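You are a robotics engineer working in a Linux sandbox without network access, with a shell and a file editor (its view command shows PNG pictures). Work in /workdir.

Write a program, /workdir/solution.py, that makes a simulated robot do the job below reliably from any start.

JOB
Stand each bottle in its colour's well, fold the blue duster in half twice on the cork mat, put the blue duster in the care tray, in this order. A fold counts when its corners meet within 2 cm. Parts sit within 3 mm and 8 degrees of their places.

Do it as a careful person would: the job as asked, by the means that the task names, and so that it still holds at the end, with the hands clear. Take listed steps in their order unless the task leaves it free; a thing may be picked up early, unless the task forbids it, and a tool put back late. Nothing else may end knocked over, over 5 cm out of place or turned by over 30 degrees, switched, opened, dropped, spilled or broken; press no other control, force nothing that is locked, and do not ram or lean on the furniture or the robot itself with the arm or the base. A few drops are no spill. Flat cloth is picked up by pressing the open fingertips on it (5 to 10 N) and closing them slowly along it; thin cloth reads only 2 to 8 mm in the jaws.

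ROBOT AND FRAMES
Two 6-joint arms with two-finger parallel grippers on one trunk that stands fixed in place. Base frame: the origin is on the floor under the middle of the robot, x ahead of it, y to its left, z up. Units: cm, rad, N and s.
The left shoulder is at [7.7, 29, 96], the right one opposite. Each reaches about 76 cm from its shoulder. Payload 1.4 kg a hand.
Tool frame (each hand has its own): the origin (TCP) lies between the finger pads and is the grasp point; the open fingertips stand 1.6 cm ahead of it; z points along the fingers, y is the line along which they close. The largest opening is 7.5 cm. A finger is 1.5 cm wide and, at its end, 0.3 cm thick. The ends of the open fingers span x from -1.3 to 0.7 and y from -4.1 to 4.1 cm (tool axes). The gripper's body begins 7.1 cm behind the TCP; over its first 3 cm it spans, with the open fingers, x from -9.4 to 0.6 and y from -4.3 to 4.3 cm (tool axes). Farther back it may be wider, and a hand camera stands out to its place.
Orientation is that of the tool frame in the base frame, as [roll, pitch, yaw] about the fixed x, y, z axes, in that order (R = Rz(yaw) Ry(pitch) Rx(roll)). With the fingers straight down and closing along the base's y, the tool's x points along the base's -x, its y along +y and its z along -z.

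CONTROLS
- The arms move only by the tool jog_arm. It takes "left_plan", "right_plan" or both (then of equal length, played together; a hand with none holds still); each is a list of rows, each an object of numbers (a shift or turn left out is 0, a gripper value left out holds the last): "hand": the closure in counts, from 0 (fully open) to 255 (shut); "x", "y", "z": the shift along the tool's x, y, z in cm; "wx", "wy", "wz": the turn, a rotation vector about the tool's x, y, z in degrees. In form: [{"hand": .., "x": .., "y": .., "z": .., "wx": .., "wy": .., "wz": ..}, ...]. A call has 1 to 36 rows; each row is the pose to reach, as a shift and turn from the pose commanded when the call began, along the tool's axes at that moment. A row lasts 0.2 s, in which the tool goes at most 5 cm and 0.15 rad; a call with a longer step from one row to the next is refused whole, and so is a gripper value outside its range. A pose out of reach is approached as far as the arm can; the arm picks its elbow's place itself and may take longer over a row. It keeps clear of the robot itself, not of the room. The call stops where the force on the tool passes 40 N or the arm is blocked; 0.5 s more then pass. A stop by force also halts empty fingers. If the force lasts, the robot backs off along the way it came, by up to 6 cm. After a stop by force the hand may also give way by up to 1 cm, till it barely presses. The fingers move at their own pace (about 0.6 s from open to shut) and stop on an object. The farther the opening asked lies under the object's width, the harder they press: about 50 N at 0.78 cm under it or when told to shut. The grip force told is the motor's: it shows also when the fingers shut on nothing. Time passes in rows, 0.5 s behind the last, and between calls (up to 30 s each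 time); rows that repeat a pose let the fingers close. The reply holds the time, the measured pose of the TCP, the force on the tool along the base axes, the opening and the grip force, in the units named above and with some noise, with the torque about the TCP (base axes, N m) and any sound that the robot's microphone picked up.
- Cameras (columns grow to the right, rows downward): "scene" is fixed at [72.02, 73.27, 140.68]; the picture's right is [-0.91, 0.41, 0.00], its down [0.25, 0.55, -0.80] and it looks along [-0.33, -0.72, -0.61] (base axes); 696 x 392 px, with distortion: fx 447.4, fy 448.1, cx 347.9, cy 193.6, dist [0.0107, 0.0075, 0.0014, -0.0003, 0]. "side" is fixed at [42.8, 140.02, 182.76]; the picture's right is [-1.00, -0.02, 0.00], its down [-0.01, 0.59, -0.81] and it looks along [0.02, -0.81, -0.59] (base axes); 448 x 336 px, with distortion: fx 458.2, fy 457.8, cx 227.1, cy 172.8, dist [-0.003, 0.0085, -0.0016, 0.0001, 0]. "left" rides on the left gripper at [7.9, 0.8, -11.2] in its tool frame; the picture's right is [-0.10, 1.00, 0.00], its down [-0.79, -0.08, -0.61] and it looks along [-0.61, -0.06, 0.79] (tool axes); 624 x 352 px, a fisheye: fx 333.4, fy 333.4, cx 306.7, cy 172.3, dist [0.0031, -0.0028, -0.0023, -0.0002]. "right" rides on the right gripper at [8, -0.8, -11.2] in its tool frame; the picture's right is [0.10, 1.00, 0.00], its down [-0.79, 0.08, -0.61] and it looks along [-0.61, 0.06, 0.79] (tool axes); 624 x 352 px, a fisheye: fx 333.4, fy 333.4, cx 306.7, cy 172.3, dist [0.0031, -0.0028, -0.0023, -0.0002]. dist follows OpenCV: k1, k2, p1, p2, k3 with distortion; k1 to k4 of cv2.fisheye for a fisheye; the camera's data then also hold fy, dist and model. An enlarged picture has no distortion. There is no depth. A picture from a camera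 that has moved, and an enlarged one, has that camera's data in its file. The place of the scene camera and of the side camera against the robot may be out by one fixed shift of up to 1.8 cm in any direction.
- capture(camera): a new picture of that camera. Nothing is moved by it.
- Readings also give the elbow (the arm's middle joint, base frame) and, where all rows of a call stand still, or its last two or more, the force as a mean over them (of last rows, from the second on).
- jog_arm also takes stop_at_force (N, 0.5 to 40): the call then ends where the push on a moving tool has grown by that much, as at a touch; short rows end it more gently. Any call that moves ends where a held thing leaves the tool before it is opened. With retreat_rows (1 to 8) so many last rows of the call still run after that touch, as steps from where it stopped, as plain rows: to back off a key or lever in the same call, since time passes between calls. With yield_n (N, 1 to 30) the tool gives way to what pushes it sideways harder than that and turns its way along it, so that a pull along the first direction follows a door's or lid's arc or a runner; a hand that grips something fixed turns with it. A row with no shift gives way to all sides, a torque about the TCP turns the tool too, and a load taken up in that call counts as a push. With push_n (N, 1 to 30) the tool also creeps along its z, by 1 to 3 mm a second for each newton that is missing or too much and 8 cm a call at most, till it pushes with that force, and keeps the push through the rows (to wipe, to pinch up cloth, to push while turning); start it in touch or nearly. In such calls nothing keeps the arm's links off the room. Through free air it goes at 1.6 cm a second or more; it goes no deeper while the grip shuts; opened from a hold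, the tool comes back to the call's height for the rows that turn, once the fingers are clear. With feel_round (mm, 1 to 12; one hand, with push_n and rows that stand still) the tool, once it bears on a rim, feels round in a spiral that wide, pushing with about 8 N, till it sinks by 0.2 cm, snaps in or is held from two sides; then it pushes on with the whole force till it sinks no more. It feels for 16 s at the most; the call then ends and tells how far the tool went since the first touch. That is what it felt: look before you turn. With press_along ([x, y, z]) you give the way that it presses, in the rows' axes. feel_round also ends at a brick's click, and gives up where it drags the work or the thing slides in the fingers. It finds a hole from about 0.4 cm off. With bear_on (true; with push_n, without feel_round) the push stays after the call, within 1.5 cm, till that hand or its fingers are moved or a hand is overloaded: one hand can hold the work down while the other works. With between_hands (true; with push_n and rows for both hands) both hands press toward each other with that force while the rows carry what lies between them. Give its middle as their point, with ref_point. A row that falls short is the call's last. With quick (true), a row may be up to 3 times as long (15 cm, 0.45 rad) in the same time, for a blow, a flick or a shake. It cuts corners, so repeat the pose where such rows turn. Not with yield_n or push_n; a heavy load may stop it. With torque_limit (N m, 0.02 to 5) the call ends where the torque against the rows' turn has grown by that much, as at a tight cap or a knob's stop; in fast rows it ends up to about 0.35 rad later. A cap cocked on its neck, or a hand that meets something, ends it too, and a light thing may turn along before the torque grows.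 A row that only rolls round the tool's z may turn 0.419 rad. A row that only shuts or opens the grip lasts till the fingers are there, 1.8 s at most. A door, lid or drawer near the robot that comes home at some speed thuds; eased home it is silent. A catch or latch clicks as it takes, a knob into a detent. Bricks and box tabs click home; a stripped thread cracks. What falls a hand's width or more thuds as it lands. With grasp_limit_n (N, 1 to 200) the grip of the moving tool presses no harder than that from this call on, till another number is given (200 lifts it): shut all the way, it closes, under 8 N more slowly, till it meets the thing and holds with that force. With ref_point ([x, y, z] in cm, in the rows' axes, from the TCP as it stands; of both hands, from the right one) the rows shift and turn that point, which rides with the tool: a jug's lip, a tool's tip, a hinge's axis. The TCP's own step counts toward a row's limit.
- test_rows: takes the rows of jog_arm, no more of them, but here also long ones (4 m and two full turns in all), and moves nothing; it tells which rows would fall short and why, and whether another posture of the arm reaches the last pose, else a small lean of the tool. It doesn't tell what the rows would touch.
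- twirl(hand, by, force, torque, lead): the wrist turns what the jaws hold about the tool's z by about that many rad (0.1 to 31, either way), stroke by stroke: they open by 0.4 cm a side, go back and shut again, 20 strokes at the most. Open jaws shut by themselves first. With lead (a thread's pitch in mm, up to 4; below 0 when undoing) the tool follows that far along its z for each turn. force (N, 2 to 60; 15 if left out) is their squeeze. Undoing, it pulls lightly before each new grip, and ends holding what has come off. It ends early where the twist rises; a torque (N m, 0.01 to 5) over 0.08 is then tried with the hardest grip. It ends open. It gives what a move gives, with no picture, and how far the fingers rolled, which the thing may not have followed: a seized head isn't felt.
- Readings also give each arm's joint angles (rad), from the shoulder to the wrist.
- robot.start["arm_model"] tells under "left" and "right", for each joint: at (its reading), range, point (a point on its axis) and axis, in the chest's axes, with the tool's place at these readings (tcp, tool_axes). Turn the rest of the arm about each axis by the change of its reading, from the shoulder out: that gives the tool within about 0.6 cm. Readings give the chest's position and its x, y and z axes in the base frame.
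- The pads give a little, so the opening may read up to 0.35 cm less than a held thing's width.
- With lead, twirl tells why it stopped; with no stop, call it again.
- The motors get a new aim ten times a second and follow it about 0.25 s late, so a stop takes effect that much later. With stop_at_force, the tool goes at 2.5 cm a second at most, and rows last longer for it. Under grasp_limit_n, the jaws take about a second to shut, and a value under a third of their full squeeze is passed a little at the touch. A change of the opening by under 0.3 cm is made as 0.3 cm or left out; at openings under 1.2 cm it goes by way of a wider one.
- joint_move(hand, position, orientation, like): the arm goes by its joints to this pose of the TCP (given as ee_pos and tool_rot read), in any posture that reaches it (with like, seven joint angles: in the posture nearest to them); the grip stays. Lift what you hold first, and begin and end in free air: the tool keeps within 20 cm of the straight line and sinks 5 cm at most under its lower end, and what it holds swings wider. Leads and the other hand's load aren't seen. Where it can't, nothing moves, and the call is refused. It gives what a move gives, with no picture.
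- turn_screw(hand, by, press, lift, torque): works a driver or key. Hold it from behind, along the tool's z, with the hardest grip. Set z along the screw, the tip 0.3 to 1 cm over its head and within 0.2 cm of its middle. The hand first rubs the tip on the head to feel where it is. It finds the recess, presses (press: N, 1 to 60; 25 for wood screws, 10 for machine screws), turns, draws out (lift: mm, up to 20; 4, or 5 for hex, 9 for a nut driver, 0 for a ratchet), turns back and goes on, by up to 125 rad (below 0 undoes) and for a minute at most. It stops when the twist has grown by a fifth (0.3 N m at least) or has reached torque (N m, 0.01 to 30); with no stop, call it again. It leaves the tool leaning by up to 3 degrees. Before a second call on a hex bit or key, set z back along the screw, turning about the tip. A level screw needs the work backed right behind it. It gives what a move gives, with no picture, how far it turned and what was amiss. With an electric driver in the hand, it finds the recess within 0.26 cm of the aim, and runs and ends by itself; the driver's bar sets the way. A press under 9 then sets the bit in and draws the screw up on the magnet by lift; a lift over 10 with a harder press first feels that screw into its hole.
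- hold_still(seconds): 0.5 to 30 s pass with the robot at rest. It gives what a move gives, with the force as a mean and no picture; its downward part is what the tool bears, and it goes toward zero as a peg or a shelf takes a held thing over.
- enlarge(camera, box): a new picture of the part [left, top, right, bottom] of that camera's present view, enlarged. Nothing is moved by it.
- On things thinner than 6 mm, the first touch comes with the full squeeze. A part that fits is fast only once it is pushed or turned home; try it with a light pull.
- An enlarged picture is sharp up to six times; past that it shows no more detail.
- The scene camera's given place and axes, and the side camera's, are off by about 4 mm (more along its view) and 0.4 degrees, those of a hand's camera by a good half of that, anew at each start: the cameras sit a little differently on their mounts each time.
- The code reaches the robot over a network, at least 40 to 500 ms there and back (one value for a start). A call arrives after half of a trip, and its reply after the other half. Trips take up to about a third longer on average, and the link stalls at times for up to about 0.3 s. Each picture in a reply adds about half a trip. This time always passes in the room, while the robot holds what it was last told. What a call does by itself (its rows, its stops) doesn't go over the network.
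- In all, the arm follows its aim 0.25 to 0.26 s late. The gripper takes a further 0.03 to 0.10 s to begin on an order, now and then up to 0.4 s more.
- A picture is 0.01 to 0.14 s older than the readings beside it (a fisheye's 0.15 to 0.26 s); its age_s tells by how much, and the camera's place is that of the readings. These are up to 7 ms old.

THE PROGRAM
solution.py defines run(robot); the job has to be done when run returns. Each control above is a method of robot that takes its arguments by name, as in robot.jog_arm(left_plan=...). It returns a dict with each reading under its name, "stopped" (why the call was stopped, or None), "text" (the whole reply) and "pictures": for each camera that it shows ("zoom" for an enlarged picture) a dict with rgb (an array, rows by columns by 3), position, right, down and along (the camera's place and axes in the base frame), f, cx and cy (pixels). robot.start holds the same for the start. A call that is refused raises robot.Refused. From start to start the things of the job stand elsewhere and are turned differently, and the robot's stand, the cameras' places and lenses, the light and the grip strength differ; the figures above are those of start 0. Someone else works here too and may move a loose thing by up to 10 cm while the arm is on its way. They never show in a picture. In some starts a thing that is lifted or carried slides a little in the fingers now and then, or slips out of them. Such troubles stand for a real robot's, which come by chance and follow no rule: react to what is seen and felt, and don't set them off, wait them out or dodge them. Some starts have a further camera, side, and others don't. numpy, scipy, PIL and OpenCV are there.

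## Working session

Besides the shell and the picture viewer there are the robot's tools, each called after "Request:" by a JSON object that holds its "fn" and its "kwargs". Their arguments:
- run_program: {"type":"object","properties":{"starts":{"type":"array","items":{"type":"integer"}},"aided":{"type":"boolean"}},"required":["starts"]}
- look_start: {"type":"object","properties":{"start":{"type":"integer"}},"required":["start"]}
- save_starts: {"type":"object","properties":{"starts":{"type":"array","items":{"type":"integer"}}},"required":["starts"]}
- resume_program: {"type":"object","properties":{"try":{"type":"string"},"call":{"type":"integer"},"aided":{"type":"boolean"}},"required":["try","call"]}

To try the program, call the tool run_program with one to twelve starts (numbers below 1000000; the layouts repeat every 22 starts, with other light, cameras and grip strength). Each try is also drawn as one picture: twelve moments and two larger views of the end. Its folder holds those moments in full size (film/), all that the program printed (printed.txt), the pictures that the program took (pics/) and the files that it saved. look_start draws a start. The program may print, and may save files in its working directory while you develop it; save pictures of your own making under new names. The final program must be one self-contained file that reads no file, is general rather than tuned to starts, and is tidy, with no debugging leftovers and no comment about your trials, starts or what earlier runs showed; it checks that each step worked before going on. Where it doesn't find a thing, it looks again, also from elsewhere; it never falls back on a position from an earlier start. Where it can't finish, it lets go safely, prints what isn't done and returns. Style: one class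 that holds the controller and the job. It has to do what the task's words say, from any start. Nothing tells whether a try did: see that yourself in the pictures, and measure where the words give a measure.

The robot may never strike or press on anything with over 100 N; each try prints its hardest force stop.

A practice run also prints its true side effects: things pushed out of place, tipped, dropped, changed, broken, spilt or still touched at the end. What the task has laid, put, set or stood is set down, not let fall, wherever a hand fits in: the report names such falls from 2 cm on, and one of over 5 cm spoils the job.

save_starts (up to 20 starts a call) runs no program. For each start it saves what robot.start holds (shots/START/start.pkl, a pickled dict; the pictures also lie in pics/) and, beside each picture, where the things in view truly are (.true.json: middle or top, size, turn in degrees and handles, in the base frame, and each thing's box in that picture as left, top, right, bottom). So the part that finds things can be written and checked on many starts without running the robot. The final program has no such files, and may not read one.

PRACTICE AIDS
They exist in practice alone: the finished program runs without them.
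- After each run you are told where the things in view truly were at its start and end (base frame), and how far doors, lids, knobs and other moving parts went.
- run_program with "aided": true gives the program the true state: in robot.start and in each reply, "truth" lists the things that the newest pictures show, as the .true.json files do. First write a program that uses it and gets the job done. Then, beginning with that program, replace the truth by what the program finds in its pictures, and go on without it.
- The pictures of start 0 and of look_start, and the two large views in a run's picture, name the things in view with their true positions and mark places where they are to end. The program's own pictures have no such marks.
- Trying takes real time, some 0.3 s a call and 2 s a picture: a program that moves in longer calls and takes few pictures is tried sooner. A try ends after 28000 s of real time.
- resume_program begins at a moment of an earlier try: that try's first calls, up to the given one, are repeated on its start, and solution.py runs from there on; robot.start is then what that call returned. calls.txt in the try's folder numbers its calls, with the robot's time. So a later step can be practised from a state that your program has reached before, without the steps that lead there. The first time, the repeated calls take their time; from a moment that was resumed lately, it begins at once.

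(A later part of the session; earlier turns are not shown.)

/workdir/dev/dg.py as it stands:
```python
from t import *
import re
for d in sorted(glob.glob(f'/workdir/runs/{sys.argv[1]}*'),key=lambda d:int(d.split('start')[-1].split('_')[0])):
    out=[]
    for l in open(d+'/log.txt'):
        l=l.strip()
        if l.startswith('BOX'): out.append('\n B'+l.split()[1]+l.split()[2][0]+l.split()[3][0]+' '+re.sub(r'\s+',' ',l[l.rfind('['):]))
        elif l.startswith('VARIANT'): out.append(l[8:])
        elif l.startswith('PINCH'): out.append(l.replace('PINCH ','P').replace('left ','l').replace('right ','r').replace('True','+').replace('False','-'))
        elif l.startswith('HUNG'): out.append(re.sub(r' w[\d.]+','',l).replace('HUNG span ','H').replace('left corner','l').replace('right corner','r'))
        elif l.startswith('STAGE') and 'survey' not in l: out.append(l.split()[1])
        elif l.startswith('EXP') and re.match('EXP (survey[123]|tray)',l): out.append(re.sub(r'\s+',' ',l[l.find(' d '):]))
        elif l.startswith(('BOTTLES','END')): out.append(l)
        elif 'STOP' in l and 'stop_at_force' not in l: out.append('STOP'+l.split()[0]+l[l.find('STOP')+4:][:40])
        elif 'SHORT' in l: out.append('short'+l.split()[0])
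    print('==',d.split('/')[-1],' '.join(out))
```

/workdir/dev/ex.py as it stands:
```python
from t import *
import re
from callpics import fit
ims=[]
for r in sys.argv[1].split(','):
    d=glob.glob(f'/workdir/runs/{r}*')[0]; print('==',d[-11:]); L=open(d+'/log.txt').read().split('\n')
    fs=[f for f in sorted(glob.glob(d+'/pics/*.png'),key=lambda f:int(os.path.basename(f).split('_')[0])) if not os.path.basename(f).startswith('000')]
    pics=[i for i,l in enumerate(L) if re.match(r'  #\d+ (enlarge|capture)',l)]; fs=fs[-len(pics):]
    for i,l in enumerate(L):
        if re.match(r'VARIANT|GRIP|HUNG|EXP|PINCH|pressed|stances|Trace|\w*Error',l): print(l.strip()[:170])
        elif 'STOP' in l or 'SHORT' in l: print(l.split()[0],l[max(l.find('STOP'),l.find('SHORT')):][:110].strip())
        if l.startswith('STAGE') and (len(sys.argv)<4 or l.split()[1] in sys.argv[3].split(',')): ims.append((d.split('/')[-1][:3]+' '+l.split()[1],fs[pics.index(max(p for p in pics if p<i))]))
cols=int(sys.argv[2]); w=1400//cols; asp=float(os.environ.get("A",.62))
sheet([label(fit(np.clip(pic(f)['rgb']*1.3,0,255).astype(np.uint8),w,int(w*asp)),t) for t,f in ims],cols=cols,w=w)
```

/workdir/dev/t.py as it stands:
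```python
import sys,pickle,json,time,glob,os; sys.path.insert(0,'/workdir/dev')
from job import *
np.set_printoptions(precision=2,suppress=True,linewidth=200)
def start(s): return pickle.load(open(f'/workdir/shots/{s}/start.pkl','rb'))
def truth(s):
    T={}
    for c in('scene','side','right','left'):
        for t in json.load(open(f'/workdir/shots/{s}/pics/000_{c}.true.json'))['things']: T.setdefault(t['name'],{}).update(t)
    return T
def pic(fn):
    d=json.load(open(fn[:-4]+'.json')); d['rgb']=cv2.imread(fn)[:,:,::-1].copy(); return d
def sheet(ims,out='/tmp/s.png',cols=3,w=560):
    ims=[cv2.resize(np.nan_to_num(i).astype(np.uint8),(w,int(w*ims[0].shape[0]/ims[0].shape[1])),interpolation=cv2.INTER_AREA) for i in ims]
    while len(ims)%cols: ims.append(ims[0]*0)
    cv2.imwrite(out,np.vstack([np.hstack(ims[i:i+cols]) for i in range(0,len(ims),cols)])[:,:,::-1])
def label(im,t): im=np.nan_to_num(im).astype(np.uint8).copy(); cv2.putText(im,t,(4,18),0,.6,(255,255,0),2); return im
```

```bash
cd /workdir && for s in 133 135 136 137 138 139 140 141 142 153; do echo == $s; grep -E "CURL|EXP (laid0|survey0|survey1|pinched1|hung1)" runs/089_start$s/log.txt | awk '/survey0/{last=$0; next} /pinched1/{print last} /survey1/{if(n++)next} {print}' | grep -v hung1 | cut -c1-150; done
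```

```text
== 133
EXP laid0 ((8.80, 10.70, 0.10), (9.20, -18.40, 0.10), (-18.50, -17.50, 3.10), (-18.20, 8.70, 3.30)) d [26.2 27.1 27.7 29.1 38.5 39.2] 3D [27.3 39.4]
EXP survey0 ((8.80, 10.70, 0.10), (9.20, -18.40, 0.10), (-19.70, -18.80, 0.80), (-20.60, 10.10, 0.20)) d [28.9 28.9 29.1 29.4 41.  41.2] 3D [28.9 41.2
EXP pinched1 ((6.40, 11.00, 0.10), (7.40, -18.40, 0.10), (-18.40, -18.80, 0.60), (-18.80, 10.20, 0.20)) d [25.2 25.8 29.  29.4 38.8 38.8] 3D [25.8 38.
EXP survey1 ((-4.10, 9.80, 0.10), (-4.10, -19.40, 0.30), (-4.60, -19.70, 0.40), (-4.50, 9.40, 0.10)) d [ 0.6  0.6 28.8 29.1 29.2 29.5] 3D [ 0.6 29.5]
== 135
EXP laid0 ((-13.70, 8.60, 3.70), (13.40, 9.10, 0.60), (13.80, -19.20, 1.10), (-13.50, -17.30, 3.40)) d [25.9 27.1 27.4 28.3 37.7 39.1] 3D [27.3 39.2]
CURL FL c1 before seen 0.98 true [0.2 0.8] z 0.60 diag 39.60
CURL FL c1 after seen 0.98 true [0.2 1.2] z 0.60 diag 39.32
CURL FR c2 before seen 0.73 true [0.  0.2] z 1.10 diag 41.16
CURL NL c0 before seen 0.26 true [-0.3  0.3] z 0.10 diag 41.16
CURL NR c3 before seen 1.29 true [0.8 0.7] z 0.80 diag 39.17
CURL NR c3 after seen 1.29 true [-0.1  0. ] z 0.80 diag 40.31
EXP survey0 ((-15.90, 9.30, 0.10), (13.00, 8.90, 0.40), (13.60, -19.30, 1.00), (-15.50, -19.60, 0.80)) d [28.2 28.9 28.9 29.1 40.3 41.1] 3D [28.9 41.1
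EXP pinched1 ((-14.00, 9.30, 0.10), (11.10, 9.30, 0.50), (11.60, -19.20, 0.90), (-12.20, -19.60, 0.70)) d [23.8 25.1 28.5 29.  37.1 38.3] 3D [25.1 38.
EXP survey1 ((-2.50, 9.10, 0.10), (0.00, 8.20, 0.10), (-1.60, -20.50, 1.00), (-1.50, -19.70, 0.10)) d [ 0.8  2.7 27.9 28.7 28.8 29.6] 3D [ 2.7 29.6]
== 136
EXP laid0 ((-18.00, 8.60, 1.70), (-18.40, -18.30, 2.50), (7.60, -21.80, 0.10), (7.30, 8.10, 0.10)) d [25.3 26.2 26.9 29.9 36.8 39.7] 3D [26.3 39.8]
EXP survey0 ((-19.30, 9.20, 0.10), (-20.70, -19.00, 0.10), (7.60, -21.70, 0.10), (7.30, 8.10, 0.10)) d [26.6 28.2 28.4 29.8 39.  41. ] 3D [28.2 41. ]
EXP pinched1 ((-19.60, 9.00, 0.10), (-19.00, -19.80, 0.10), (6.20, -21.30, 0.10), (4.80, 8.40, 0.10)) d [24.4 25.2 28.8 29.7 36.9 39.8] 3D [25.2 39.8]
EXP survey1 ((-3.40, 9.40, 0.30), (-5.70, -19.40, 1.00), (-4.50, -19.40, 1.30), (-5.30, 10.10, 0.50)) d [ 1.2  2.  28.8 28.9 29.5 29.5] 3D [ 2.  29.5]
== 137
EXP laid0 ((10.60, -19.20, 1.10), (11.00, 9.90, 0.10), (-16.00, 8.30, 4.00), (-16.00, -17.40, 2.50)) d [25.7 26.7 27.  29.1 38.3 38.4] 3D [26.7 38.5]
CURL FL c1 before seen 0.17 true [-0.1 -0.2] z 0.10 diag 40.66
CURL FR c0 before seen 0.59 true [0.6 0.5] z 1.10 diag 40.59
CURL NL c2 before seen 0.55 true [0.1 0.3] z 0.20 diag 40.59
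CURL NR c3 before seen 1.10 true [0.8 0.8] z 0.10 diag 40.66
CURL NR c3 after seen 1.10 true [-0.1  0.2] z 0.10 diag 41.65
EXP survey0 ((10.50, -19.30, 1.10), (11.00, 9.90, 0.10), (-18.40, 9.20, 0.20), (-18.30, -19.70, 0.10)) d [28.8 28.9 29.2 29.4 40.6 41.6] 3D [28.9 41.6
EXP pinched1 ((8.60, -19.20, 1.20), (9.10, 9.80, 0.10), (-16.50, 9.40, 0.50), (-16.00, -19.70, 0.10)) d [24.6 25.6 29.  29.1 38.1 38.7] 3D [25.6 38.7]
EXP survey1 ((-2.90, -18.80, 1.50), (-2.10, 10.10, 0.50), (-2.80, 9.90, 0.10), (-3.20, -19.00, 0.60)) d [ 0.4  0.7 28.7 28.9 28.9 29.1] 3D [ 1.  29.1]
== 138
EXP laid0 ((-12.40, -16.80, 2.00), (13.60, -19.50, 0.30), (14.50, 9.90, 0.20), (-11.60, 7.80, 2.20)) d [24.6 26.1 26.2 29.4 37.2 37.9] 3D [26.2 37.9]
CURL FL c2 before seen 0.11 true [-0.2 -0.2] z 0.20 diag 41.94
CURL FR c1 before seen 0.49 true [0.1 0.2] z 0.30 diag 39.74
CURL NL c3 before seen 1.31 true [0.7 1.4] z 0.10 diag 39.74
CURL NL c3 after seen 1.31 true [-0.1  0.6] z 0.10 diag 40.87
CURL NR c0 before seen -0.13 true [-0.2 -0.1] z 0.70 diag 41.94
EXP survey0 ((-15.70, -19.20, 0.70), (13.60, -19.50, 0.30), (14.50, 9.90, 0.20), (-15.00, 9.70, 0.10)) d [28.9 29.3 29.4 29.5 40.9 41.9] 3D [29.3 41.9
EXP pinched1 ((-13.80, -19.30, 0.60), (12.00, -19.00, 0.30), (12.10, 10.40, 0.20), (-13.40, 10.00, 0.10)) d [25.5 25.8 29.3 29.4 38.6 39.4] 3D [25.8 3
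EXP survey1 ((2.00, -19.30, 0.10), (2.40, -19.10, 0.70), (2.20, 10.10, 0.80), (1.50, 9.70, 0.40)) d [ 0.4  0.8 28.8 29.  29.2 29.4] 3D [ 0.9 29.4]
== 139
EXP laid0 ((12.70, 9.90, 1.10), (-15.50, 8.00, 4.90), (-15.00, -17.10, 4.00), (12.50, -18.10, 0.90)) d [25.1 27.5 28.  28.3 38.3 38.7] 3D [27.7 38.8]
CURL FL c0 before seen 0.78 true [1.2 0.5] z 1.06 diag 40.23
CURL FR c3 before seen 1.10 true [1.8 1.1] z 0.86 diag 39.89
CURL FR c3 after seen 1.10 true [1.3 2. ] z 0.46 diag 39.56
CURL NL c1 before seen 0.85 true [-0.9  0.4] z 1.26 diag 39.56
CURL NR c2 before seen 0.58 true [-0.7  0.6] z 1.66 diag 40.38
EXP survey0 ((12.70, 9.90, 1.10), (-16.20, 9.60, 1.30), (-15.60, -18.90, 1.70), (12.90, -17.20, 0.50)) d [27.1 28.5 28.6 28.9 39.6 40.4] 3D [28.5 40.4
EXP pinched1 ((10.60, 9.80, 1.10), (-14.50, 9.70, 1.50), (-13.50, -19.10, 1.50), (11.00, -17.40, 0.50)) d [24.6 25.1 27.2 28.8 37.2 37.6] 3D [25.1 37.
EXP survey1 ((-0.10, 9.10, 1.00), (-0.90, 8.90, 0.30), (-2.10, -19.90, 0.30), (-0.70, -19.10, 0.70)) d [ 0.8  1.6 28.  28.2 28.8 29.1] 3D [ 1.7 29.1]
== 140
EXP laid0 ((-17.50, -17.30, 3.50), (7.20, -21.40, 0.10), (8.70, 8.00, 0.70), (-18.10, 7.70, 2.10)) d [25.  25.  26.8 29.4 36.4 38.6] 3D [25.3 38.6]
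CURL FL c2 before seen 0.53 true [0.1 0.2] z 0.70 diag 41.26
CURL FR c1 before seen 0.53 true [ 0.4 -0.2] z 0.10 diag 40.28
CURL NL c3 before seen 1.07 true [0.8 1. ] z 0.10 diag 40.28
CURL NL c3 after seen 1.07 true [0.1 0.1] z 0.10 diag 41.42
CURL NR c0 before seen 0.25 true [0.1 0.1] z 0.00 diag 41.26
EXP survey0 ((-21.70, -19.90, 0.00), (7.20, -21.40, 0.10), (8.70, 8.00, 0.70), (-20.60, 9.30, 0.10)) d [28.9 29.2 29.3 29.4 41.3 41.4] 3D [29.2 41.4]
EXP pinched1 ((-19.90, -20.10, 0.10), (5.40, -21.30, 0.10), (6.70, 8.20, 0.70), (-18.60, 9.20, 0.10)) d [25.3 25.3 29.3 29.5 38.8 38.8] 3D [25.3 38.8]
EXP survey1 ((-6.10, -20.20, 0.20), (-4.60, -20.10, 0.10), (-4.20, 9.20, 1.20), (-4.70, 8.70, 0.60)) d [ 0.7  1.5 28.8 28.9 29.3 29.5] 3D [ 1.5 29.5]
== 141
EXP laid0 ((-16.60, -16.50, 2.40), (9.40, -20.10, 0.10), (10.30, 9.20, 0.10), (-16.10, 7.80, 2.40)) d [24.3 26.2 26.4 29.3 37.2 37.8] 3D [26.3 37.9]
EXP survey0 ((-19.20, -18.30, 1.70), (9.40, -20.10, 0.10), (10.30, 9.20, 0.10), (-18.30, 8.50, 0.10)) d [26.8 28.6 28.7 29.3 39.8 40.3] 3D [28.6 40.4]
EXP pinched1 ((-17.50, -19.20, 1.00), (7.40, -20.10, 0.10), (8.40, 9.10, 0.10), (-17.10, 9.10, 0.10)) d [24.9 25.5 28.3 29.2 38.1 38.4] 3D [25.5 38.4]
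EXP survey1 ((-4.70, -17.50, 0.10), (-3.30, -19.60, 1.00), (-2.60, 9.40, 1.40), (-3.50, 9.30, 0.90)) d [ 0.9  2.5 26.8 27.  28.9 29. ] 3D [ 2.7 29. ]
== 142
EXP laid0 ((-7.20, -17.60, 2.60), (20.50, -16.90, 0.60), (18.70, 12.50, 0.10), (-7.70, 8.00, 3.90)) d [25.6 26.8 27.7 29.5 37.6 39.7] 3D [27.  39.8]
EXP survey0 ((-8.60, -18.60, 0.70), (20.50, -16.90, 0.60), (18.70, 12.50, 0.10), (-10.40, 9.80, 0.10)) d [28.5 29.1 29.2 29.5 40.8 41.4] 3D [29.1 41.4
EXP pinched1 ((-6.90, -18.50, 0.60), (18.60, -16.80, 0.50), (16.70, 12.70, 0.10), (-8.20, 10.00, 0.30)) d [25.  25.6 28.5 29.6 37.9 39.1] 3D [25.6 39.
EXP survey1 ((5.90, -19.60, 0.10), (7.10, -19.00, 0.50), (7.10, 10.50, 0.60), (6.10, 9.20, 0.40)) d [ 1.3  1.6 28.2 28.8 29.5 30.1] 3D [ 1.7 30.1]
== 153
EXP laid0 ((-18.90, -17.40, 4.20), (9.40, -17.80, 0.10), (7.70, 11.60, 0.10), (-17.50, 8.20, 1.60)) d [25.4 25.6 28.3 29.4 37.4 39.4] 3D [25.8 39.6]
CURL FL c2 before seen 0.58 true [0.2 0.1] z 0.10 diag 40.77
CURL FR c1 before seen 0.24 true [-0.1 -0.2] z 0.10 diag 39.14
CURL NL c3 before seen 2.01 true [0.9 1.7] z 0.50 diag 39.14
CURL NL c3 after seen 2.01 true [-0.8  1. ] z 0.00 diag 40.81
CURL NR c0 before seen 0.13 true [-0.8  0.4] z 0.10 diag 40.92
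EXP survey0 ((-19.80, -18.70, 0.10), (9.40, -17.80, 0.10), (7.70, 11.60, 0.10), (-21.20, 9.20, 0.00)) d [27.9 29.  29.2 29.4 40.8 40.9] 3D [29.  40.9]
EXP pinched1 ((-18.10, -18.90, 0.10), (7.20, -18.10, 0.10), (6.20, 11.70, 0.10), (-19.40, 9.70, 0.10)) d [25.3 25.7 28.6 29.8 38.5 39.1] 3D [25.7 39.1
EXP survey1 ((-5.10, -19.70, 0.10), (-4.30, -19.90, 0.10), (-4.10, 9.70, 0.10), (-5.70, 8.40, 0.50)) d [ 0.8  2.1 28.1 28.3 29.4 29.6] 3D [ 2.1 29.6]
```

```bash
cd /workdir && ls bak; grep -n -i "walk" -r bak/src_08*/ | cut -c1-170 | head; sed -n '/def take_end/,/def fold_strip/p' bak/src_088/60_fold.py; echo ------; sed -n '/def fold_strip/,/def stow/p' bak/src_087/60_fold.py; cd dev;  python3 dg.py 087 | grep -E "==|B1|B2" | cut -c1-200
```

```text
src_082
src_086
src_087
src_088
bak/src_086/60_fold.py:118:        for distance, height in self.v["walk"]:
bak/src_086/60_fold.py:127:            self.note("PINCH walk", self.opening(hand))
bak/src_086/b.py:3:BASE=dict(deep=0,iron=0,istep=-.1,inset=.4,walk=[(5,1.2),(9.5,1.5)],lean2=.3,part3=.55,bite3=1.5,ridge3=0,end3=6.,wipe3=1.5,until=480)
bak/src_086/b.py:8:    v.update([{},dict(walk=[(4,1.1),(7.3,1.6),(10,2.)])][i//3%2])
bak/src_087/60_fold.py:127:        for distance, height in self.v["walk"]:
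bak/src_087/60_fold.py:136:            self.note("PINCH walk", self.opening(hand))
    def take_end(self, duster, box):
        """Take the halved duster's left end between the left fingers, and tell whether they hold it.

        The right hand lifts the crease, so that one finger passes under both layers from there."""
        v = self.v
        stance = np.r_[-v["lean"] * box.left, bearing(box.ahead)]
        axes, corner = stance_axes(stance), box.at(0, 1)

        def lower_finger_at(ahead, left, height):
            tip = self.on_mat(corner + ahead * box.ahead + left * box.left, height)
            return self.tip_pose(tip - axes[:, 1] * FULL_OPENING / 2, stance)

        self.travel({"left": lower_finger_at(-3, 3, 5)}, FULL_OPENING)
        shift = self.shift_seen("left", duster, box.at(0.5, 1), 10)
        spot = scoop(corner - v["from_end"] * box.left, box.ahead, v["bite2"], 3.6, bearing(box.left), step=0.2)
        if shift is None or not self.try_pinch({"right": spot}, duster, 1.5):
            return False
        corner, held = corner + shift, self.tip("right")[:2]
        lean = max(norm(self.stance("right")[:2]) + v["lift_lean"], 0.55)
        self.sweep({"right": held}, -box.ahead, [(0, v["lift"])], {"right": upright(spot.facing, lean)})
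        self.stage("lifted2", at=box.at(0.5, 0.85), size=20)
        self.move({"left": [lower_finger_at(-3, -v["depth"], v["skim"] + 1)]}, 2.5)
        self.settle({"left": lower_finger_at(-2, -v["depth"], v["skim"])}, 0.2)
        self.move({"left": [lower_finger_at(box.size[0] / 2, -v["depth"], v["skim"])]}, 1.5)
        self.stage("under2", at=box.at(0.5, 0.85), size=20)
        self.sweep({"right": held}, -box.ahead, [(0, 1.8)], {"right": self.stance("right")})
        self.jog({"left": [make_row((np.array([0, FULL_OPENING / 2, 0]) + v["rise"] * UP @ axes) * part,
                                    opening=FULL_OPENING * (1 - part)) for part in np.arange(1, 9) / 8]})
        self.set_fingers(["left"], 0)
        self.note("PINCH end", self.opening("left"))
        self.release({"right": -1.0 * box.ahead}, 3.0)
        self.stage("taken2", at=box.at(0.5, 0.85), size=20)
        return self.holds_duster("left")

    def fold_strip(self, duster, box):
------
    def fold_strip(self, duster, box):
        """Fold the halved duster in the same way, with one hand. Tells whether it came to that.

        Only at the first crease does a pinch take both layers. The ridge that it leaves is pinched
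        again, farther and farther along, till the hand has it near its middle."""
        hand, facing, start = "left", bearing(box.ahead), box.at(0, 0.5) + self.v["bias2"] * box.left
        if not self.try_pinch({hand: ridge(start + self.v["inset"] * box.ahead, box.ahead, 7.0, facing)}, duster, 1.5):
            return False
        stances = {hand: self.stance(hand)}
        start = start + box.left * ((self.tip(hand)[:2] - start) @ box.left)
        for distance, height in self.v["walk"]:
            self.set_fingers([hand], 5.0)
            place = {hand: start + distance * box.ahead}
            stances = self.stances_for([{hand: self.on_mat(place[hand], height)}], {hand: upright(facing)}, stances, place)[0]
            self.move({hand: [self.tip_pose(self.tip(hand) + 1.5 * UP, stances[hand]),
                              *(self.hover(place, level, stances)[hand] for level in (4, height + 1))]}, 2.0)
            self.settle(self.hover(place, height, stances), 0.2)
            self.jog({hand: [make_row(opening=opening) for opening in (4, 3, 2, 1, 0)]})
            self.set_fingers([hand], 0)
            self.note("PINCH walk", self.opening(hand))
            self.shift(hand, 1.5 * UP)
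        self.stage("pinched2")
        lane = {hand: self.work_place() + [distance + 1.5, 8]}
        self.lead({hand: [self.tip(hand) + 6 * UP]}, {hand: upright(facing)}, 3)
        self.sweep(lane, across(AHEAD), [(10, 17), (15, 17.5)], {hand: upright(0)}, 3)
        self.stage("hung2")
        self.sweep(lane, across(AHEAD), [(13.5, 14), (8.5, 8), (3.5, 4), (0, 2.8)], {hand: np.array([0, self.v["lean2"], 0])}, 3)
        held = self.holds_duster(hand)
        self.release({hand: -1.5 * across(AHEAD)}, 3.0)
        self.duster_place = self.work_place() + [HALF_SIDE / 2 + 1.5, 12]
        return held

    def stow(self, duster, box):
== 087_start88 {bite: 2.90, irons: ((0.70, 7, 0), (0.70, 7, 8))} 
== 087_start89 {bite0: 2.60, bite: 2.30, irons: ((0.70, 7, 0), (0.70, 7, 8))} 
 B1N1 [14.2 29.6] 1.00  d [ 1. 1.3 27.5 28.2 28.8 29.5] 3D [ 1.4 29.5] P+ lw0.31 Pwalk 0.35 Pwalk 0.35 pinched2 hung2 
 B2N2 [14.22 14.63] 0.97  d [0.5 1.5 1.7 4.6 4.8 5.2] 3D [1.5 5.2] P+ rw0.23 pinched3 in3 
== 087_start90 {bite0: 2.30, bite: 1.80, irons: ((0.70, 7, 0), (0.70, 7, 8))} 
== 087_start91 {bite: 2.90, irons: ((0.70, 7, 8), (0.70, 14, 2))} STOP#87 stopped in row 5 (right hand): the held 
 B1N1 [14.09 29.5 ] 1.00  d [ 0.7 0.8 27.2 27.7 27.8 28.4] 3D [ 2.7 28.4] P+ lw0.31 Pwalk 0.27 Pwalk 0.34 pinched2 hung2 
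 B2NN [13.86 16.76] 0.94  d [0.4 1.3 1.7 3.1 4.1 4.5] 3D [1.5 4.5] P+ rw0.37 short#341 P- lw4.25 H0.0 r1 d15.4
== 087_start92 {bite0: 2.60, bite: 2.30, irons: ((0.70, 7, 8), (0.70, 14, 2))} 
 B1NN [15.6 30. ] 0.94  d [ 1.3 4.5 27.5 28.7 29.4 30.6] 3D [ 4.5 30.6] P+ rw0.22 P+ lw0.18 H27.2 l0 d9.4 r2 d11.0 
== 087_start93 {bite0: 2.30, bite: 1.80, irons: ((0.70, 7, 8), (0.70, 14, 2))} 
 B1N1 [14.21 29.8 ] 1.01  d [ 0.5 1.1 28.7 29. 29. 29.3] 3D [ 1.3 29.3] P+ lw0.34 Pwalk 0.34 Pwalk 0.37 pinched2 hung2 
 B2NN [14.29 16.23] 0.94  d [0.4 0.7 1. 2.3 2.9 3.3] 3D [1. 3.6] P+ rw0.19 short#254 P- lw3.5 H0.0 r1 d17.7 
== 087_start94 {bite: 2.90, irons: ((-1.40, 7, 0), (1.50, 7, 8))} STOP#70 stopped in row 6 (right hand): the held 
 B1N1 [14.2 30. ] 1.01  d [ 0.6 1.7 27.6 28.2 29. 29.6] 3D [ 1.8 29.6] P+ lw0.46 Pwalk 0.46 Pwalk 0.30 pinched2 hung2 
 B2N2 [14.29 15.49] 0.98  d [0.1 0.6 0.6 1.9 1.9 2. ] 3D [1.1 2.1] P+ rw0.11 pinched3 in3 
== 087_start95 {bite0: 2.60, bite: 2.30, irons: ((-1.40, 7, 0), (1.50, 7, 8))} 
 B1N1 [14.68 30.51] 0.98  d [ 1.6 3.4 26.1 27.6 29.4 31. ] 3D [ 3.5 31. ] P+ lw0.3 Pwalk 0.32 Pwalk 0.32 pinched2 hung2 
 B2NN [13. 17.8] 0.93  d [1.6 2.2 2.9 3.8 5. 6.6] 3D [2.5 6.6] P- rw3.78 short#340 P- lw3.8 
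== 087_start96 {bite0: 2.30, bite: 1.80, irons: ((-1.40, 7, 0), (1.50, 7, 8))} 
 B1N1 [14.4 29.4] 1.01  d [ 0.2 0.6 28.7 28.9 29.3 29.5] 3D [ 0.9 29.5] P+ lw0.72 Pwalk 0.34 Pwalk 0.34 pinched2 hung2 
 B2N2 [14.36 14.4 ] 1.01  d [0.7 1.2 1.4 2. 3.2 3.4] 3D [1.2 3.5] P+ rw0.32 pinched3 in3 
== 087_start97 {bite: 2.90, irons: ((-1.40, 12, 0), (-1.40, 12, 0))} 
 B1N1 [14.71 30.31] 1.00  d [ 0.9 1.3 28.3 28.7 29.1 29.5] 3D [ 1.6 29.5] P+ lw0.59 Pwalk 0.35 Pwalk 0.35 pinched2 hung2 
 B2NN [14.63 16.5 ] 0.97  d [0.8 2. 2.5 3.3 4.1 5.6] 3D [2. 5.6] P+ rw0.33 P+ lw0.27 H12.0 l3 d10.8 r3 d15.9 
== 087_start98 {bite0: 2.60, bite: 2.30, irons: ((-1.40, 12, 0), (-1.40, 12, 0))} 
 B1N1 [14.28 29.78] 1.00  d [ 0.2 1.5 27.9 28. 29.2 29.3] 3D [ 1.6 29.3] P+ lw0.32 Pwalk 0.35 Pwalk 0.38 pinched2 hung2 
 B2N2 [14.69 15.02] 1.00  d [0.6 1. 1.3 1.4 1.5 2.1] 3D [1.3 2.1] P+ rw0.32 pinched3 in3 
== 087_start99 {bite0: 2.30, bite: 1.80, irons: ((-1.40, 12, 0), (-1.40, 12, 0))} 
 B1N1 [13.93 30.19] 0.96  d [ 2.1 3.3 25.5 27.6 28.7 30.8] 3D [ 3.9 30.8] P+ lw0.27 Pwalk 0.34 Pwalk 0.92 pinched2 hung2 
 B2N2 [15. 14.62] 0.99  d [1.3 2.1 3. 3.3 3.4 3.5] 3D [3. 3.6] P+ rw0.17 pinched3 in3 
```

```bash
cd /workdir && for s in 89 91 93 94 96 97 98; do echo == $s; grep -E "EXP (survey1|pinched2|hung2|survey2|tray)|STAGE pinched2" runs/087_start$s/log.txt | head -6| cut -c1-150; done; cd dev; A=.6 python3 ex.py 087_start96,087_start98,087_start94 3 pinched2,hung2,survey2 >/dev/null
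```

```text
== 89
EXP survey1 ((-3.90, 10.20, 0.10), (-3.30, -18.00, 0.10), (-3.10, -19.30, 0.70), (-3.20, 9.50, 0.10)) d [ 1.   1.3 27.5 28.2 28.8 29.5] 3D [ 1.4 29.5]
STAGE pinched2 297 [-8.1 -3.9  2.3] [-25.4 -46.3  21.3]
EXP pinched2 ((-6.10, 8.10, 0.10), (-4.50, -14.90, 0.10), (-4.70, -15.00, 1.00), (-6.00, 7.50, 0.30)) d [ 0.2  0.6 22.5 22.5 23.1 23.1] 3D [ 0.9 23.2]
EXP hung2 ((-6.00, 1.70, 4.00), (-3.80, 4.30, 6.10), (-3.80, 2.10, 6.20), (-4.80, 4.20, 5.60)) d [1.  2.2 2.2 2.3 2.8 3.4] 3D [2.2 4. ]
EXP survey2 ((-8.60, -0.20, 0.10), (-3.70, -2.00, 0.20), (-4.20, -2.20, 0.10), (-4.00, -0.50, 0.10)) d [0.5 1.5 1.7 4.6 4.8 5.2] 3D [1.5 5.2]
EXP tray ((-8.20, -33.30, 1.10), (-2.50, -35.30, 0.90), (-2.70, -36.00, 0.40), (-5.00, -34.20, 0.60)) d [0.7 2.7 2.9 3.3 6.  6.1] 3D [2.7 6.2]
== 91
EXP survey1 ((0.90, 9.50, 0.90), (0.50, 8.90, 0.50), (-0.80, -18.80, 0.10), (-0.20, -18.30, 2.70)) d [ 0.7  0.8 27.2 27.7 27.8 28.4] 3D [ 2.7 28.4]
STAGE pinched2 312 [-3.9 -4.2  2.3] [-21.6 -44.8  21.3]
EXP pinched2 ((-0.40, 5.10, 1.00), (-0.40, 5.20, 0.70), (-2.80, -17.40, 0.10), (-2.30, -15.60, 1.20)) d [ 0.1  1.9 20.8 20.9 22.6 22.7] 3D [ 2.2 22.7]
EXP hung2 ((0.10, 6.90, 8.70), (0.80, 4.60, 8.00), (-0.10, 4.40, 5.00), (-0.60, 0.50, 6.60)) d [0.9 2.4 2.5 3.9 4.3 6.4] 3D [3.1 6.8]
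EXP survey2 ((1.30, -3.20, 1.40), (0.70, -4.80, 0.80), (0.20, -0.30, 1.20), (0.80, -4.40, 0.60)) d [0.4 1.3 1.7 3.1 4.1 4.5] 3D [1.5 4.5]
== 93
EXP survey1 ((-3.90, -19.30, 0.90), (-3.60, 9.70, 0.80), (-4.70, 10.00, 0.10), (-4.30, -19.00, 0.20)) d [ 0.5  1.1 28.7 29.  29.  29.3] 3D [ 1.3 29.3]
STAGE pinched2 234 [-8.7 -4.1  2.2] [-25.6 -36.2  21.1]
EXP pinched2 ((-6.40, -17.00, 1.00), (-6.00, 6.30, 0.70), (-6.30, 6.20, 0.10), (-6.30, -17.30, 0.20)) d [ 0.3  0.3 23.2 23.3 23.5 23.6] 3D [ 0.9 23.6]
EXP hung2 ((-4.20, -0.40, 4.70), (-4.20, 4.90, 7.00), (-4.50, 2.20, 6.30), (-3.60, 1.30, 3.70)) d [1.3 1.8 2.6 2.7 3.6 5.3] 3D [2.8 5.8]
EXP survey2 ((-2.30, -1.80, 0.10), (-2.10, -2.80, 1.60), (-2.30, -2.50, 0.80), (-2.80, 0.40, 0.10)) d [0.4 0.7 1.  2.3 2.9 3.3] 3D [1.  3.6]
== 94
EXP survey1 ((1.90, -19.40, 1.00), (1.80, -20.00, 0.10), (2.20, 9.60, 0.30), (1.30, 8.20, 1.10)) d [ 0.6  1.7 27.6 28.2 29.  29.6] 3D [ 1.8 29.6]
STAGE pinched2 248 [-2.9 -4.1  2.2] [-19.6 -40.2  21.2]
EXP pinched2 ((0.00, -15.80, 1.00), (0.00, -16.30, 0.10), (0.50, 7.80, 0.30), (-0.60, 6.20, 1.10)) d [ 0.5  1.9 22.  22.5 23.6 24.1] 3D [ 2.1 24.1]
EXP hung2 ((1.60, 2.10, 5.60), (1.20, 2.80, 4.60), (1.60, 5.40, 4.80), (0.30, 6.20, 6.90)) d [0.8 1.5 2.6 3.3 3.5 4.3] 3D [2.6 4.5]
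EXP survey2 ((2.70, -2.20, 0.10), (2.20, -1.90, 0.20), (3.30, -0.30, 0.30), (2.20, -1.80, 1.30)) d [0.1 0.6 0.6 1.9 1.9 2. ] 3D [1.1 2.1]
EXP tray ((-2.10, -34.70, 0.40), (-2.90, -34.20, 0.50), (-2.30, -32.70, 0.90), (-3.10, -35.90, 1.80)) d [0.9 1.6 1.6 1.7 2.  3.3] 3D [1.7 3.4]
== 96
EXP survey1 ((-2.80, -19.50, 0.10), (-2.80, -19.70, 0.30), (-2.10, 9.20, 1.00), (-2.30, 9.80, 0.40)) d [ 0.2  0.6 28.7 28.9 29.3 29.5] 3D [ 0.9 29.5]
STAGE pinched2 335 [-7.4 -4.1  2.1] [-24.1 -40.5  21. ]
EXP pinched2 ((-4.30, -16.20, 0.10), (-4.70, -16.10, 0.40), (-3.90, 7.20, 1.00), (-3.80, 7.70, 0.40)) d [ 0.4  0.5 23.3 23.4 23.8 23.9] 3D [ 0.8 23.9]
EXP hung2 ((-4.00, 3.80, 4.10), (-3.70, 2.60, 4.70), (-3.60, 5.50, 5.10), (-3.80, 4.50, 4.10)) d [0.7 1.  1.2 1.7 1.9 2.9] 3D [1.4 2.9]
EXP survey2 ((-2.60, -0.50, 0.10), (-4.60, -0.90, 0.10), (-1.20, -0.70, 0.90), (-1.50, -0.10, 0.40)) d [0.7 1.2 1.4 2.  3.2 3.4] 3D [1.2 3.5]
EXP tray ((-2.10, -35.60, 0.80), (-2.60, -35.50, 0.60), (-1.40, -36.10, 1.60), (-1.40, -35.60, 1.50)) d [0.5 0.5 0.7 0.9 1.2 1.3] 3D [0.5 1.7]
== 97
EXP survey1 ((-3.90, -19.40, 0.30), (-5.10, -19.00, 0.10), (-4.30, 10.10, 0.10), (-4.60, 9.30, 1.40)) d [ 0.9  1.3 28.3 28.7 29.1 29.5] 3D [ 1.6 29.5]
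STAGE pinched2 248 [-9.6 -4.1  2.3] [-26.3 -45.6  21.3]
EXP pinched2 ((-6.10, -16.20, 0.40), (-6.60, -16.30, 0.10), (-6.80, 9.60, 0.10), (-6.50, 6.80, 1.40)) d [ 0.5  2.8 23.  23.1 25.8 25.9] 3D [ 3.1 25.9]
EXP hung2 ((-4.80, 2.30, 5.40), (-6.60, 3.60, 4.60), (-6.60, 4.50, 1.30), (-7.90, 6.20, 5.60)) d [0.9 2.1 2.2 2.8 2.9 5. ] 3D [3.1 5. ]
EXP survey2 ((-3.80, -2.20, 0.10), (-5.50, -1.20, 0.10), (-6.30, 2.80, 0.10), (-5.50, -0.40, 1.30)) d [0.8 2.  2.5 3.3 4.1 5.6] 3D [2.  5.6]
== 98
EXP survey1 ((6.80, -19.90, 0.90), (6.60, -19.80, 0.70), (7.10, 9.40, 0.40), (6.40, 8.10, 1.00)) d [ 0.2  1.5 27.9 28.  29.2 29.3] 3D [ 1.6 29.3]
STAGE pinched2 260 [ 2.4 -4.7  2.4] [-14.5 -44.8  21.1]
EXP pinched2 ((4.80, -16.60, 0.70), (4.70, -16.90, 0.60), (5.30, 6.80, 0.40), (4.30, 5.50, 1.10)) d [ 0.3  1.6 22.1 22.4 23.4 23.7] 3D [ 1.8 23.7]
EXP hung2 ((6.20, 2.80, 5.20), (6.10, 2.50, 4.70), (5.90, 4.70, 4.50), (4.60, 4.90, 6.30)) d [0.3 1.3 1.9 2.2 2.6 2.8] 3D [2.  3.3]
EXP survey2 ((7.30, -2.20, 0.10), (6.90, -1.00, 0.10), (7.30, -0.10, 0.20), (6.30, -1.20, 1.20)) d [0.6 1.  1.3 1.4 1.5 2.1] 3D [1.3 2.1]
EXP tray ((-0.40, -37.10, 0.40), (-0.40, -36.40, 0.40), (-0.60, -36.20, 1.00), (-1.90, -37.30, 1.80)) d [0.3 0.7 0.9 1.5 1.7 1.7] 3D [0.7 2.2]
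```

View /tmp/s.png

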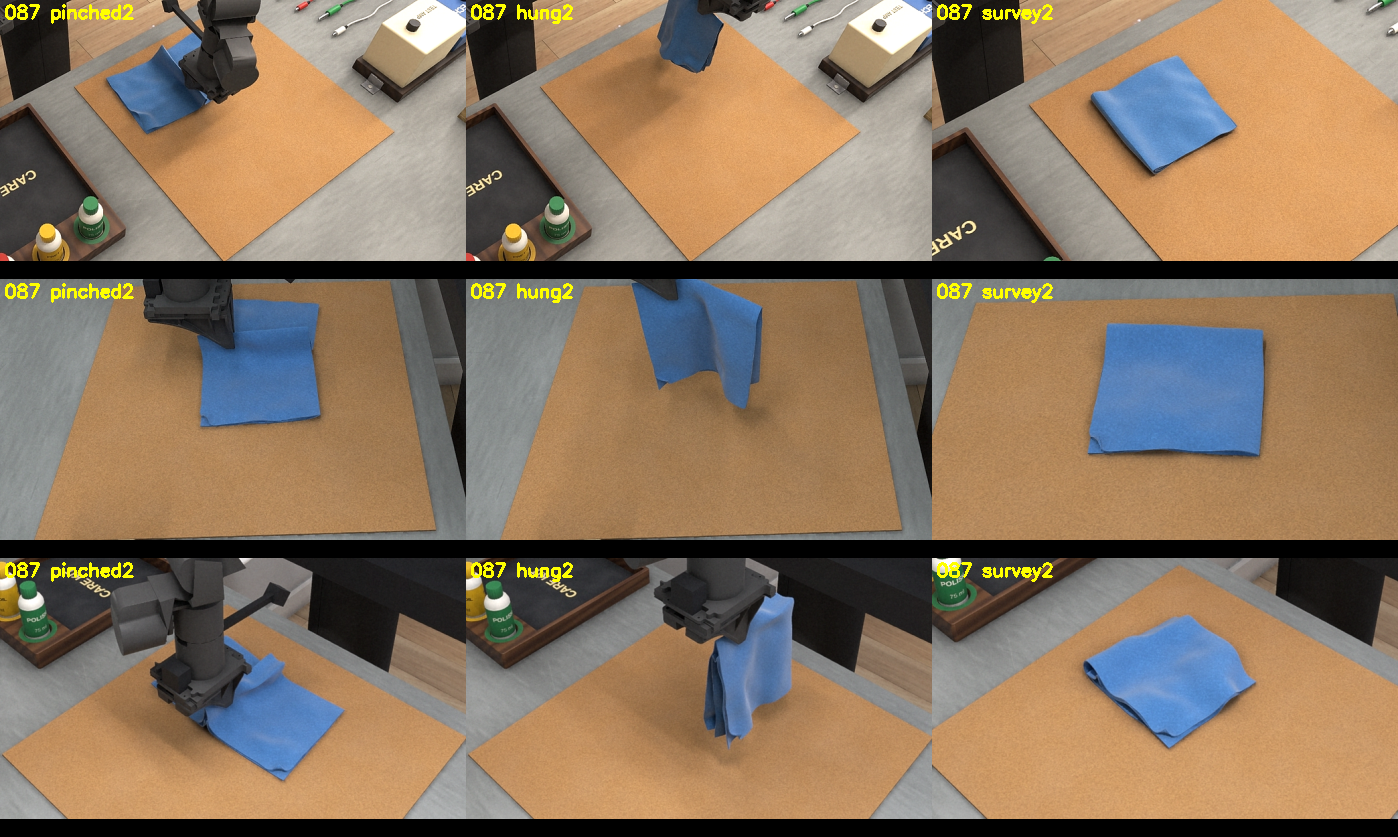

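```bash
cd /workdir && cat dev/mock.py; cat dev/build.sh; sed -n '/^def stance_axes/,/^def /p;/^def upright/,/^def /p;/^def stance_of/,/^def /p' src/10_geom.py; grep -n "^def \|^class " src/10_geom.py | cut -c1-110
```

```text
"""Dry run of the duster steps on an ideal robot, with synthetic maps."""
from harness import *
import glob
class Fake:
    def __init__(s,st): s.st=dict(st); s.f=open('/tmp/mock.log','w'); s.n=0; s.truth={}; s.t=0; s.calls=[]
    def jog_arm(s,**k):
        s.n+=1; rows=0
        for h in HANDS:
            if h+'_plan' in k:
                P=k[h+'_plan']; rows=len(P); r=P[-1]; R=Rotation.from_euler('xyz',s.st[h+'_tool_rot']).as_matrix()
                d=np.array([r['x'],r['y'],r['z']])
                if 'stop_at_force' in k: d=d*0.11
                s.st[h+'_ee_pos']=(np.array(s.st[h+'_ee_pos'])+R@d).tolist()
                s.st[h+'_tool_rot']=Rotation.from_matrix(R@turn(np.radians([r['wx'],r['wy'],r['wz']]))).as_euler('xyz').tolist()
                if 'hand' in r: s.st[h+'_gripper_width']=max(.3,7.5*(1-r['hand']/255))
        s.t+=.2*rows+.7; s.st=dict(s.st,stopped=None,text=''); return s.st
    def hold_still(s,seconds): s.t+=seconds; return s.st
class M(Dev):
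    def look(s,n): return s.views[n]
    def look_closer(s,n,p): return s.views[n]
    def shift_seen(s,*a): return np.zeros(2)
    def save(s): pass
    def peek(s,*a): pass
    def short(s,*a): pass
    def planned(s,*a): pass
    def find_tray(s,*a): return True
    def stage(s,n,*a,**k): n.startswith(('surv','tray','pinch')) or print('  ',n,round(s.robot.t),*[(s.tip(h)-s.mat).round(1) for h in HANDS],*[np.degrees(s.stance(h)).round() for h in HANDS])
    def move(s,paths,*a,**k):
        w=min(s.margin(h,p) for h in paths for p in paths[h]); n=len(next(iter(paths.values())))
        g=min(s.gaps({h:paths[h][i] for h in paths}).min() for i in range(n))
        if w<0.04 or g<2: print('     tight: margin %.2f gap %.1f'%(w,g),[f.name for f in traceback.extract_stack()[-5:-1]])
        return super().move(paths,*a,**k)
    def note(s,*v):
        if v[0] in('stances','EXP stroke tip'): print('      ',*[fmt(x) for x in v])
    def look_at_duster(s,hands):
        g=plane_grid(s.duster_place,34,.2); w=s.work_place(); P=s.script.pop(0)
        if len(P)==2: c,size=P; P=np.array(c)+(SQUARE+.5)*size
        mask=cv2.fillPoly(np.zeros(g.shape[:2],np.uint8),[((np.array(P)+w-g[0,0])/.2).round().astype(np.int32)],1)>0
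        return make_map(g,mask,mask&False,[])
def dry(v,ck='018_start4',mat=None):
    j=restore(M,sorted(glob.glob(f'/workdir/runs/{ck}/ck*'),key=lambda f:int(f.split('ck')[-1][:-4]))[0]); j.robot=Fake(j.state); j.v=v; j.rounds=9
    if mat is not None:
        d=np.array(mat)-j.mat[:2]; j.mat[:2]+=d; j.tray.bed+=d; j.tray.middle+=d; j.duster_place=j.mat[:2].copy()
        for b in j.bottles.values(): b[:2]+=d
    tb=j.tray.bed-j.work_place()
    j.holds_corner=False; j.script=[((0,0),(26.4,29.4)),((0,0),(29.4,29.4)),((2,0),(14.6,29.4)),((1,1),(14.7,14.7)),(tb-7.5,(14.7,14.7))]
    t=time.time(); j.fold_and_stow_duster(); print('sim',round(j.robot.t),'cpu %.1f'%(time.time()-t))
if __name__=='__main__':
    from b import BASE
    for m in eval(sys.argv[1]): print('MAT',m); dry(dict(BASE,until=1e9,**eval(sys.argv[2])),'053_start11',m)
cd /workdir; cat src/*.py > dev/job.py
def stance_axes(stance):
    """Tool axes of a stance: the lean of the fingers along x and y, and the way the hand faces."""
    return turn([stance[1], -stance[0], 0]) @ turn(UP * stance[2]) @ DOWN


def stance_of(axes):
def stance_of(axes):
    lean = unit(axes[:2, 2]) * np.arccos(np.clip(-axes[2, 2], -1, 1))
    return np.r_[lean, bearing(turn([-lean[1], lean[0], 0]) @ -axes[:, 0])]


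def upright(facing, lean=0.0):
def upright(facing, lean=0.0):
    """The stance with both fingertips level that faces this way and leans that way too."""
    return np.r_[lean * direction(facing), facing]


def gaps_between(first, second):
3:def norm(v):
7:def unit(v):
12:def turn(vector):
17:def turn_vector(matrix):
21:def wrap(angle, period=2 * np.pi):
25:def bearing(v):
29:def direction(angle):
33:def across(v):
38:def at_height(xy, z):
43:def rectangle(centre, yaw, size):
48:def tool_axes(heading, tilt, roll=0.0):
53:def stance_axes(stance):
58:def stance_of(axes):
63:def upright(facing, lean=0.0):
68:def gaps_between(first, second):
73:def make_row(shift=(0, 0, 0), spin=(0, 0, 0), opening=None):
82:def arm_geometry(model, chest):
99:def link_angles(arm, position, axes):
119:def inverse(arm, position, axes):
126:def forward(arm, joints):
136:def arm_corners(arm, position, axes):
148:def true_pose(arm, error, position, axes):
161:def read_pose(arm, error, position, axes):
172:def project(view, points):
189:def sight_lines(view, pixels):
196:def back_project(view, pixels, z):
202:def sample(image, pixels):
208:def plane_grid(centre, half, step):
214:def warmth(rgb):
219:def shows_colour(rgb, colour):
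231:def bottle_rim(view, foot, axis):
255:def match_bottle(colour, views, feet, axis):
276:def ring_rim(view, centre, axis):
284:def blank_out(view, points):
292:def fit_rims(colour, views, rims, origin, axis, spread):
323:def rim_edges(view, colour, rim, inside, reach):
343:def mat_edge_rays(view, corners, reach):
378:def edge_misfit(position, axes, rays, ends):
```

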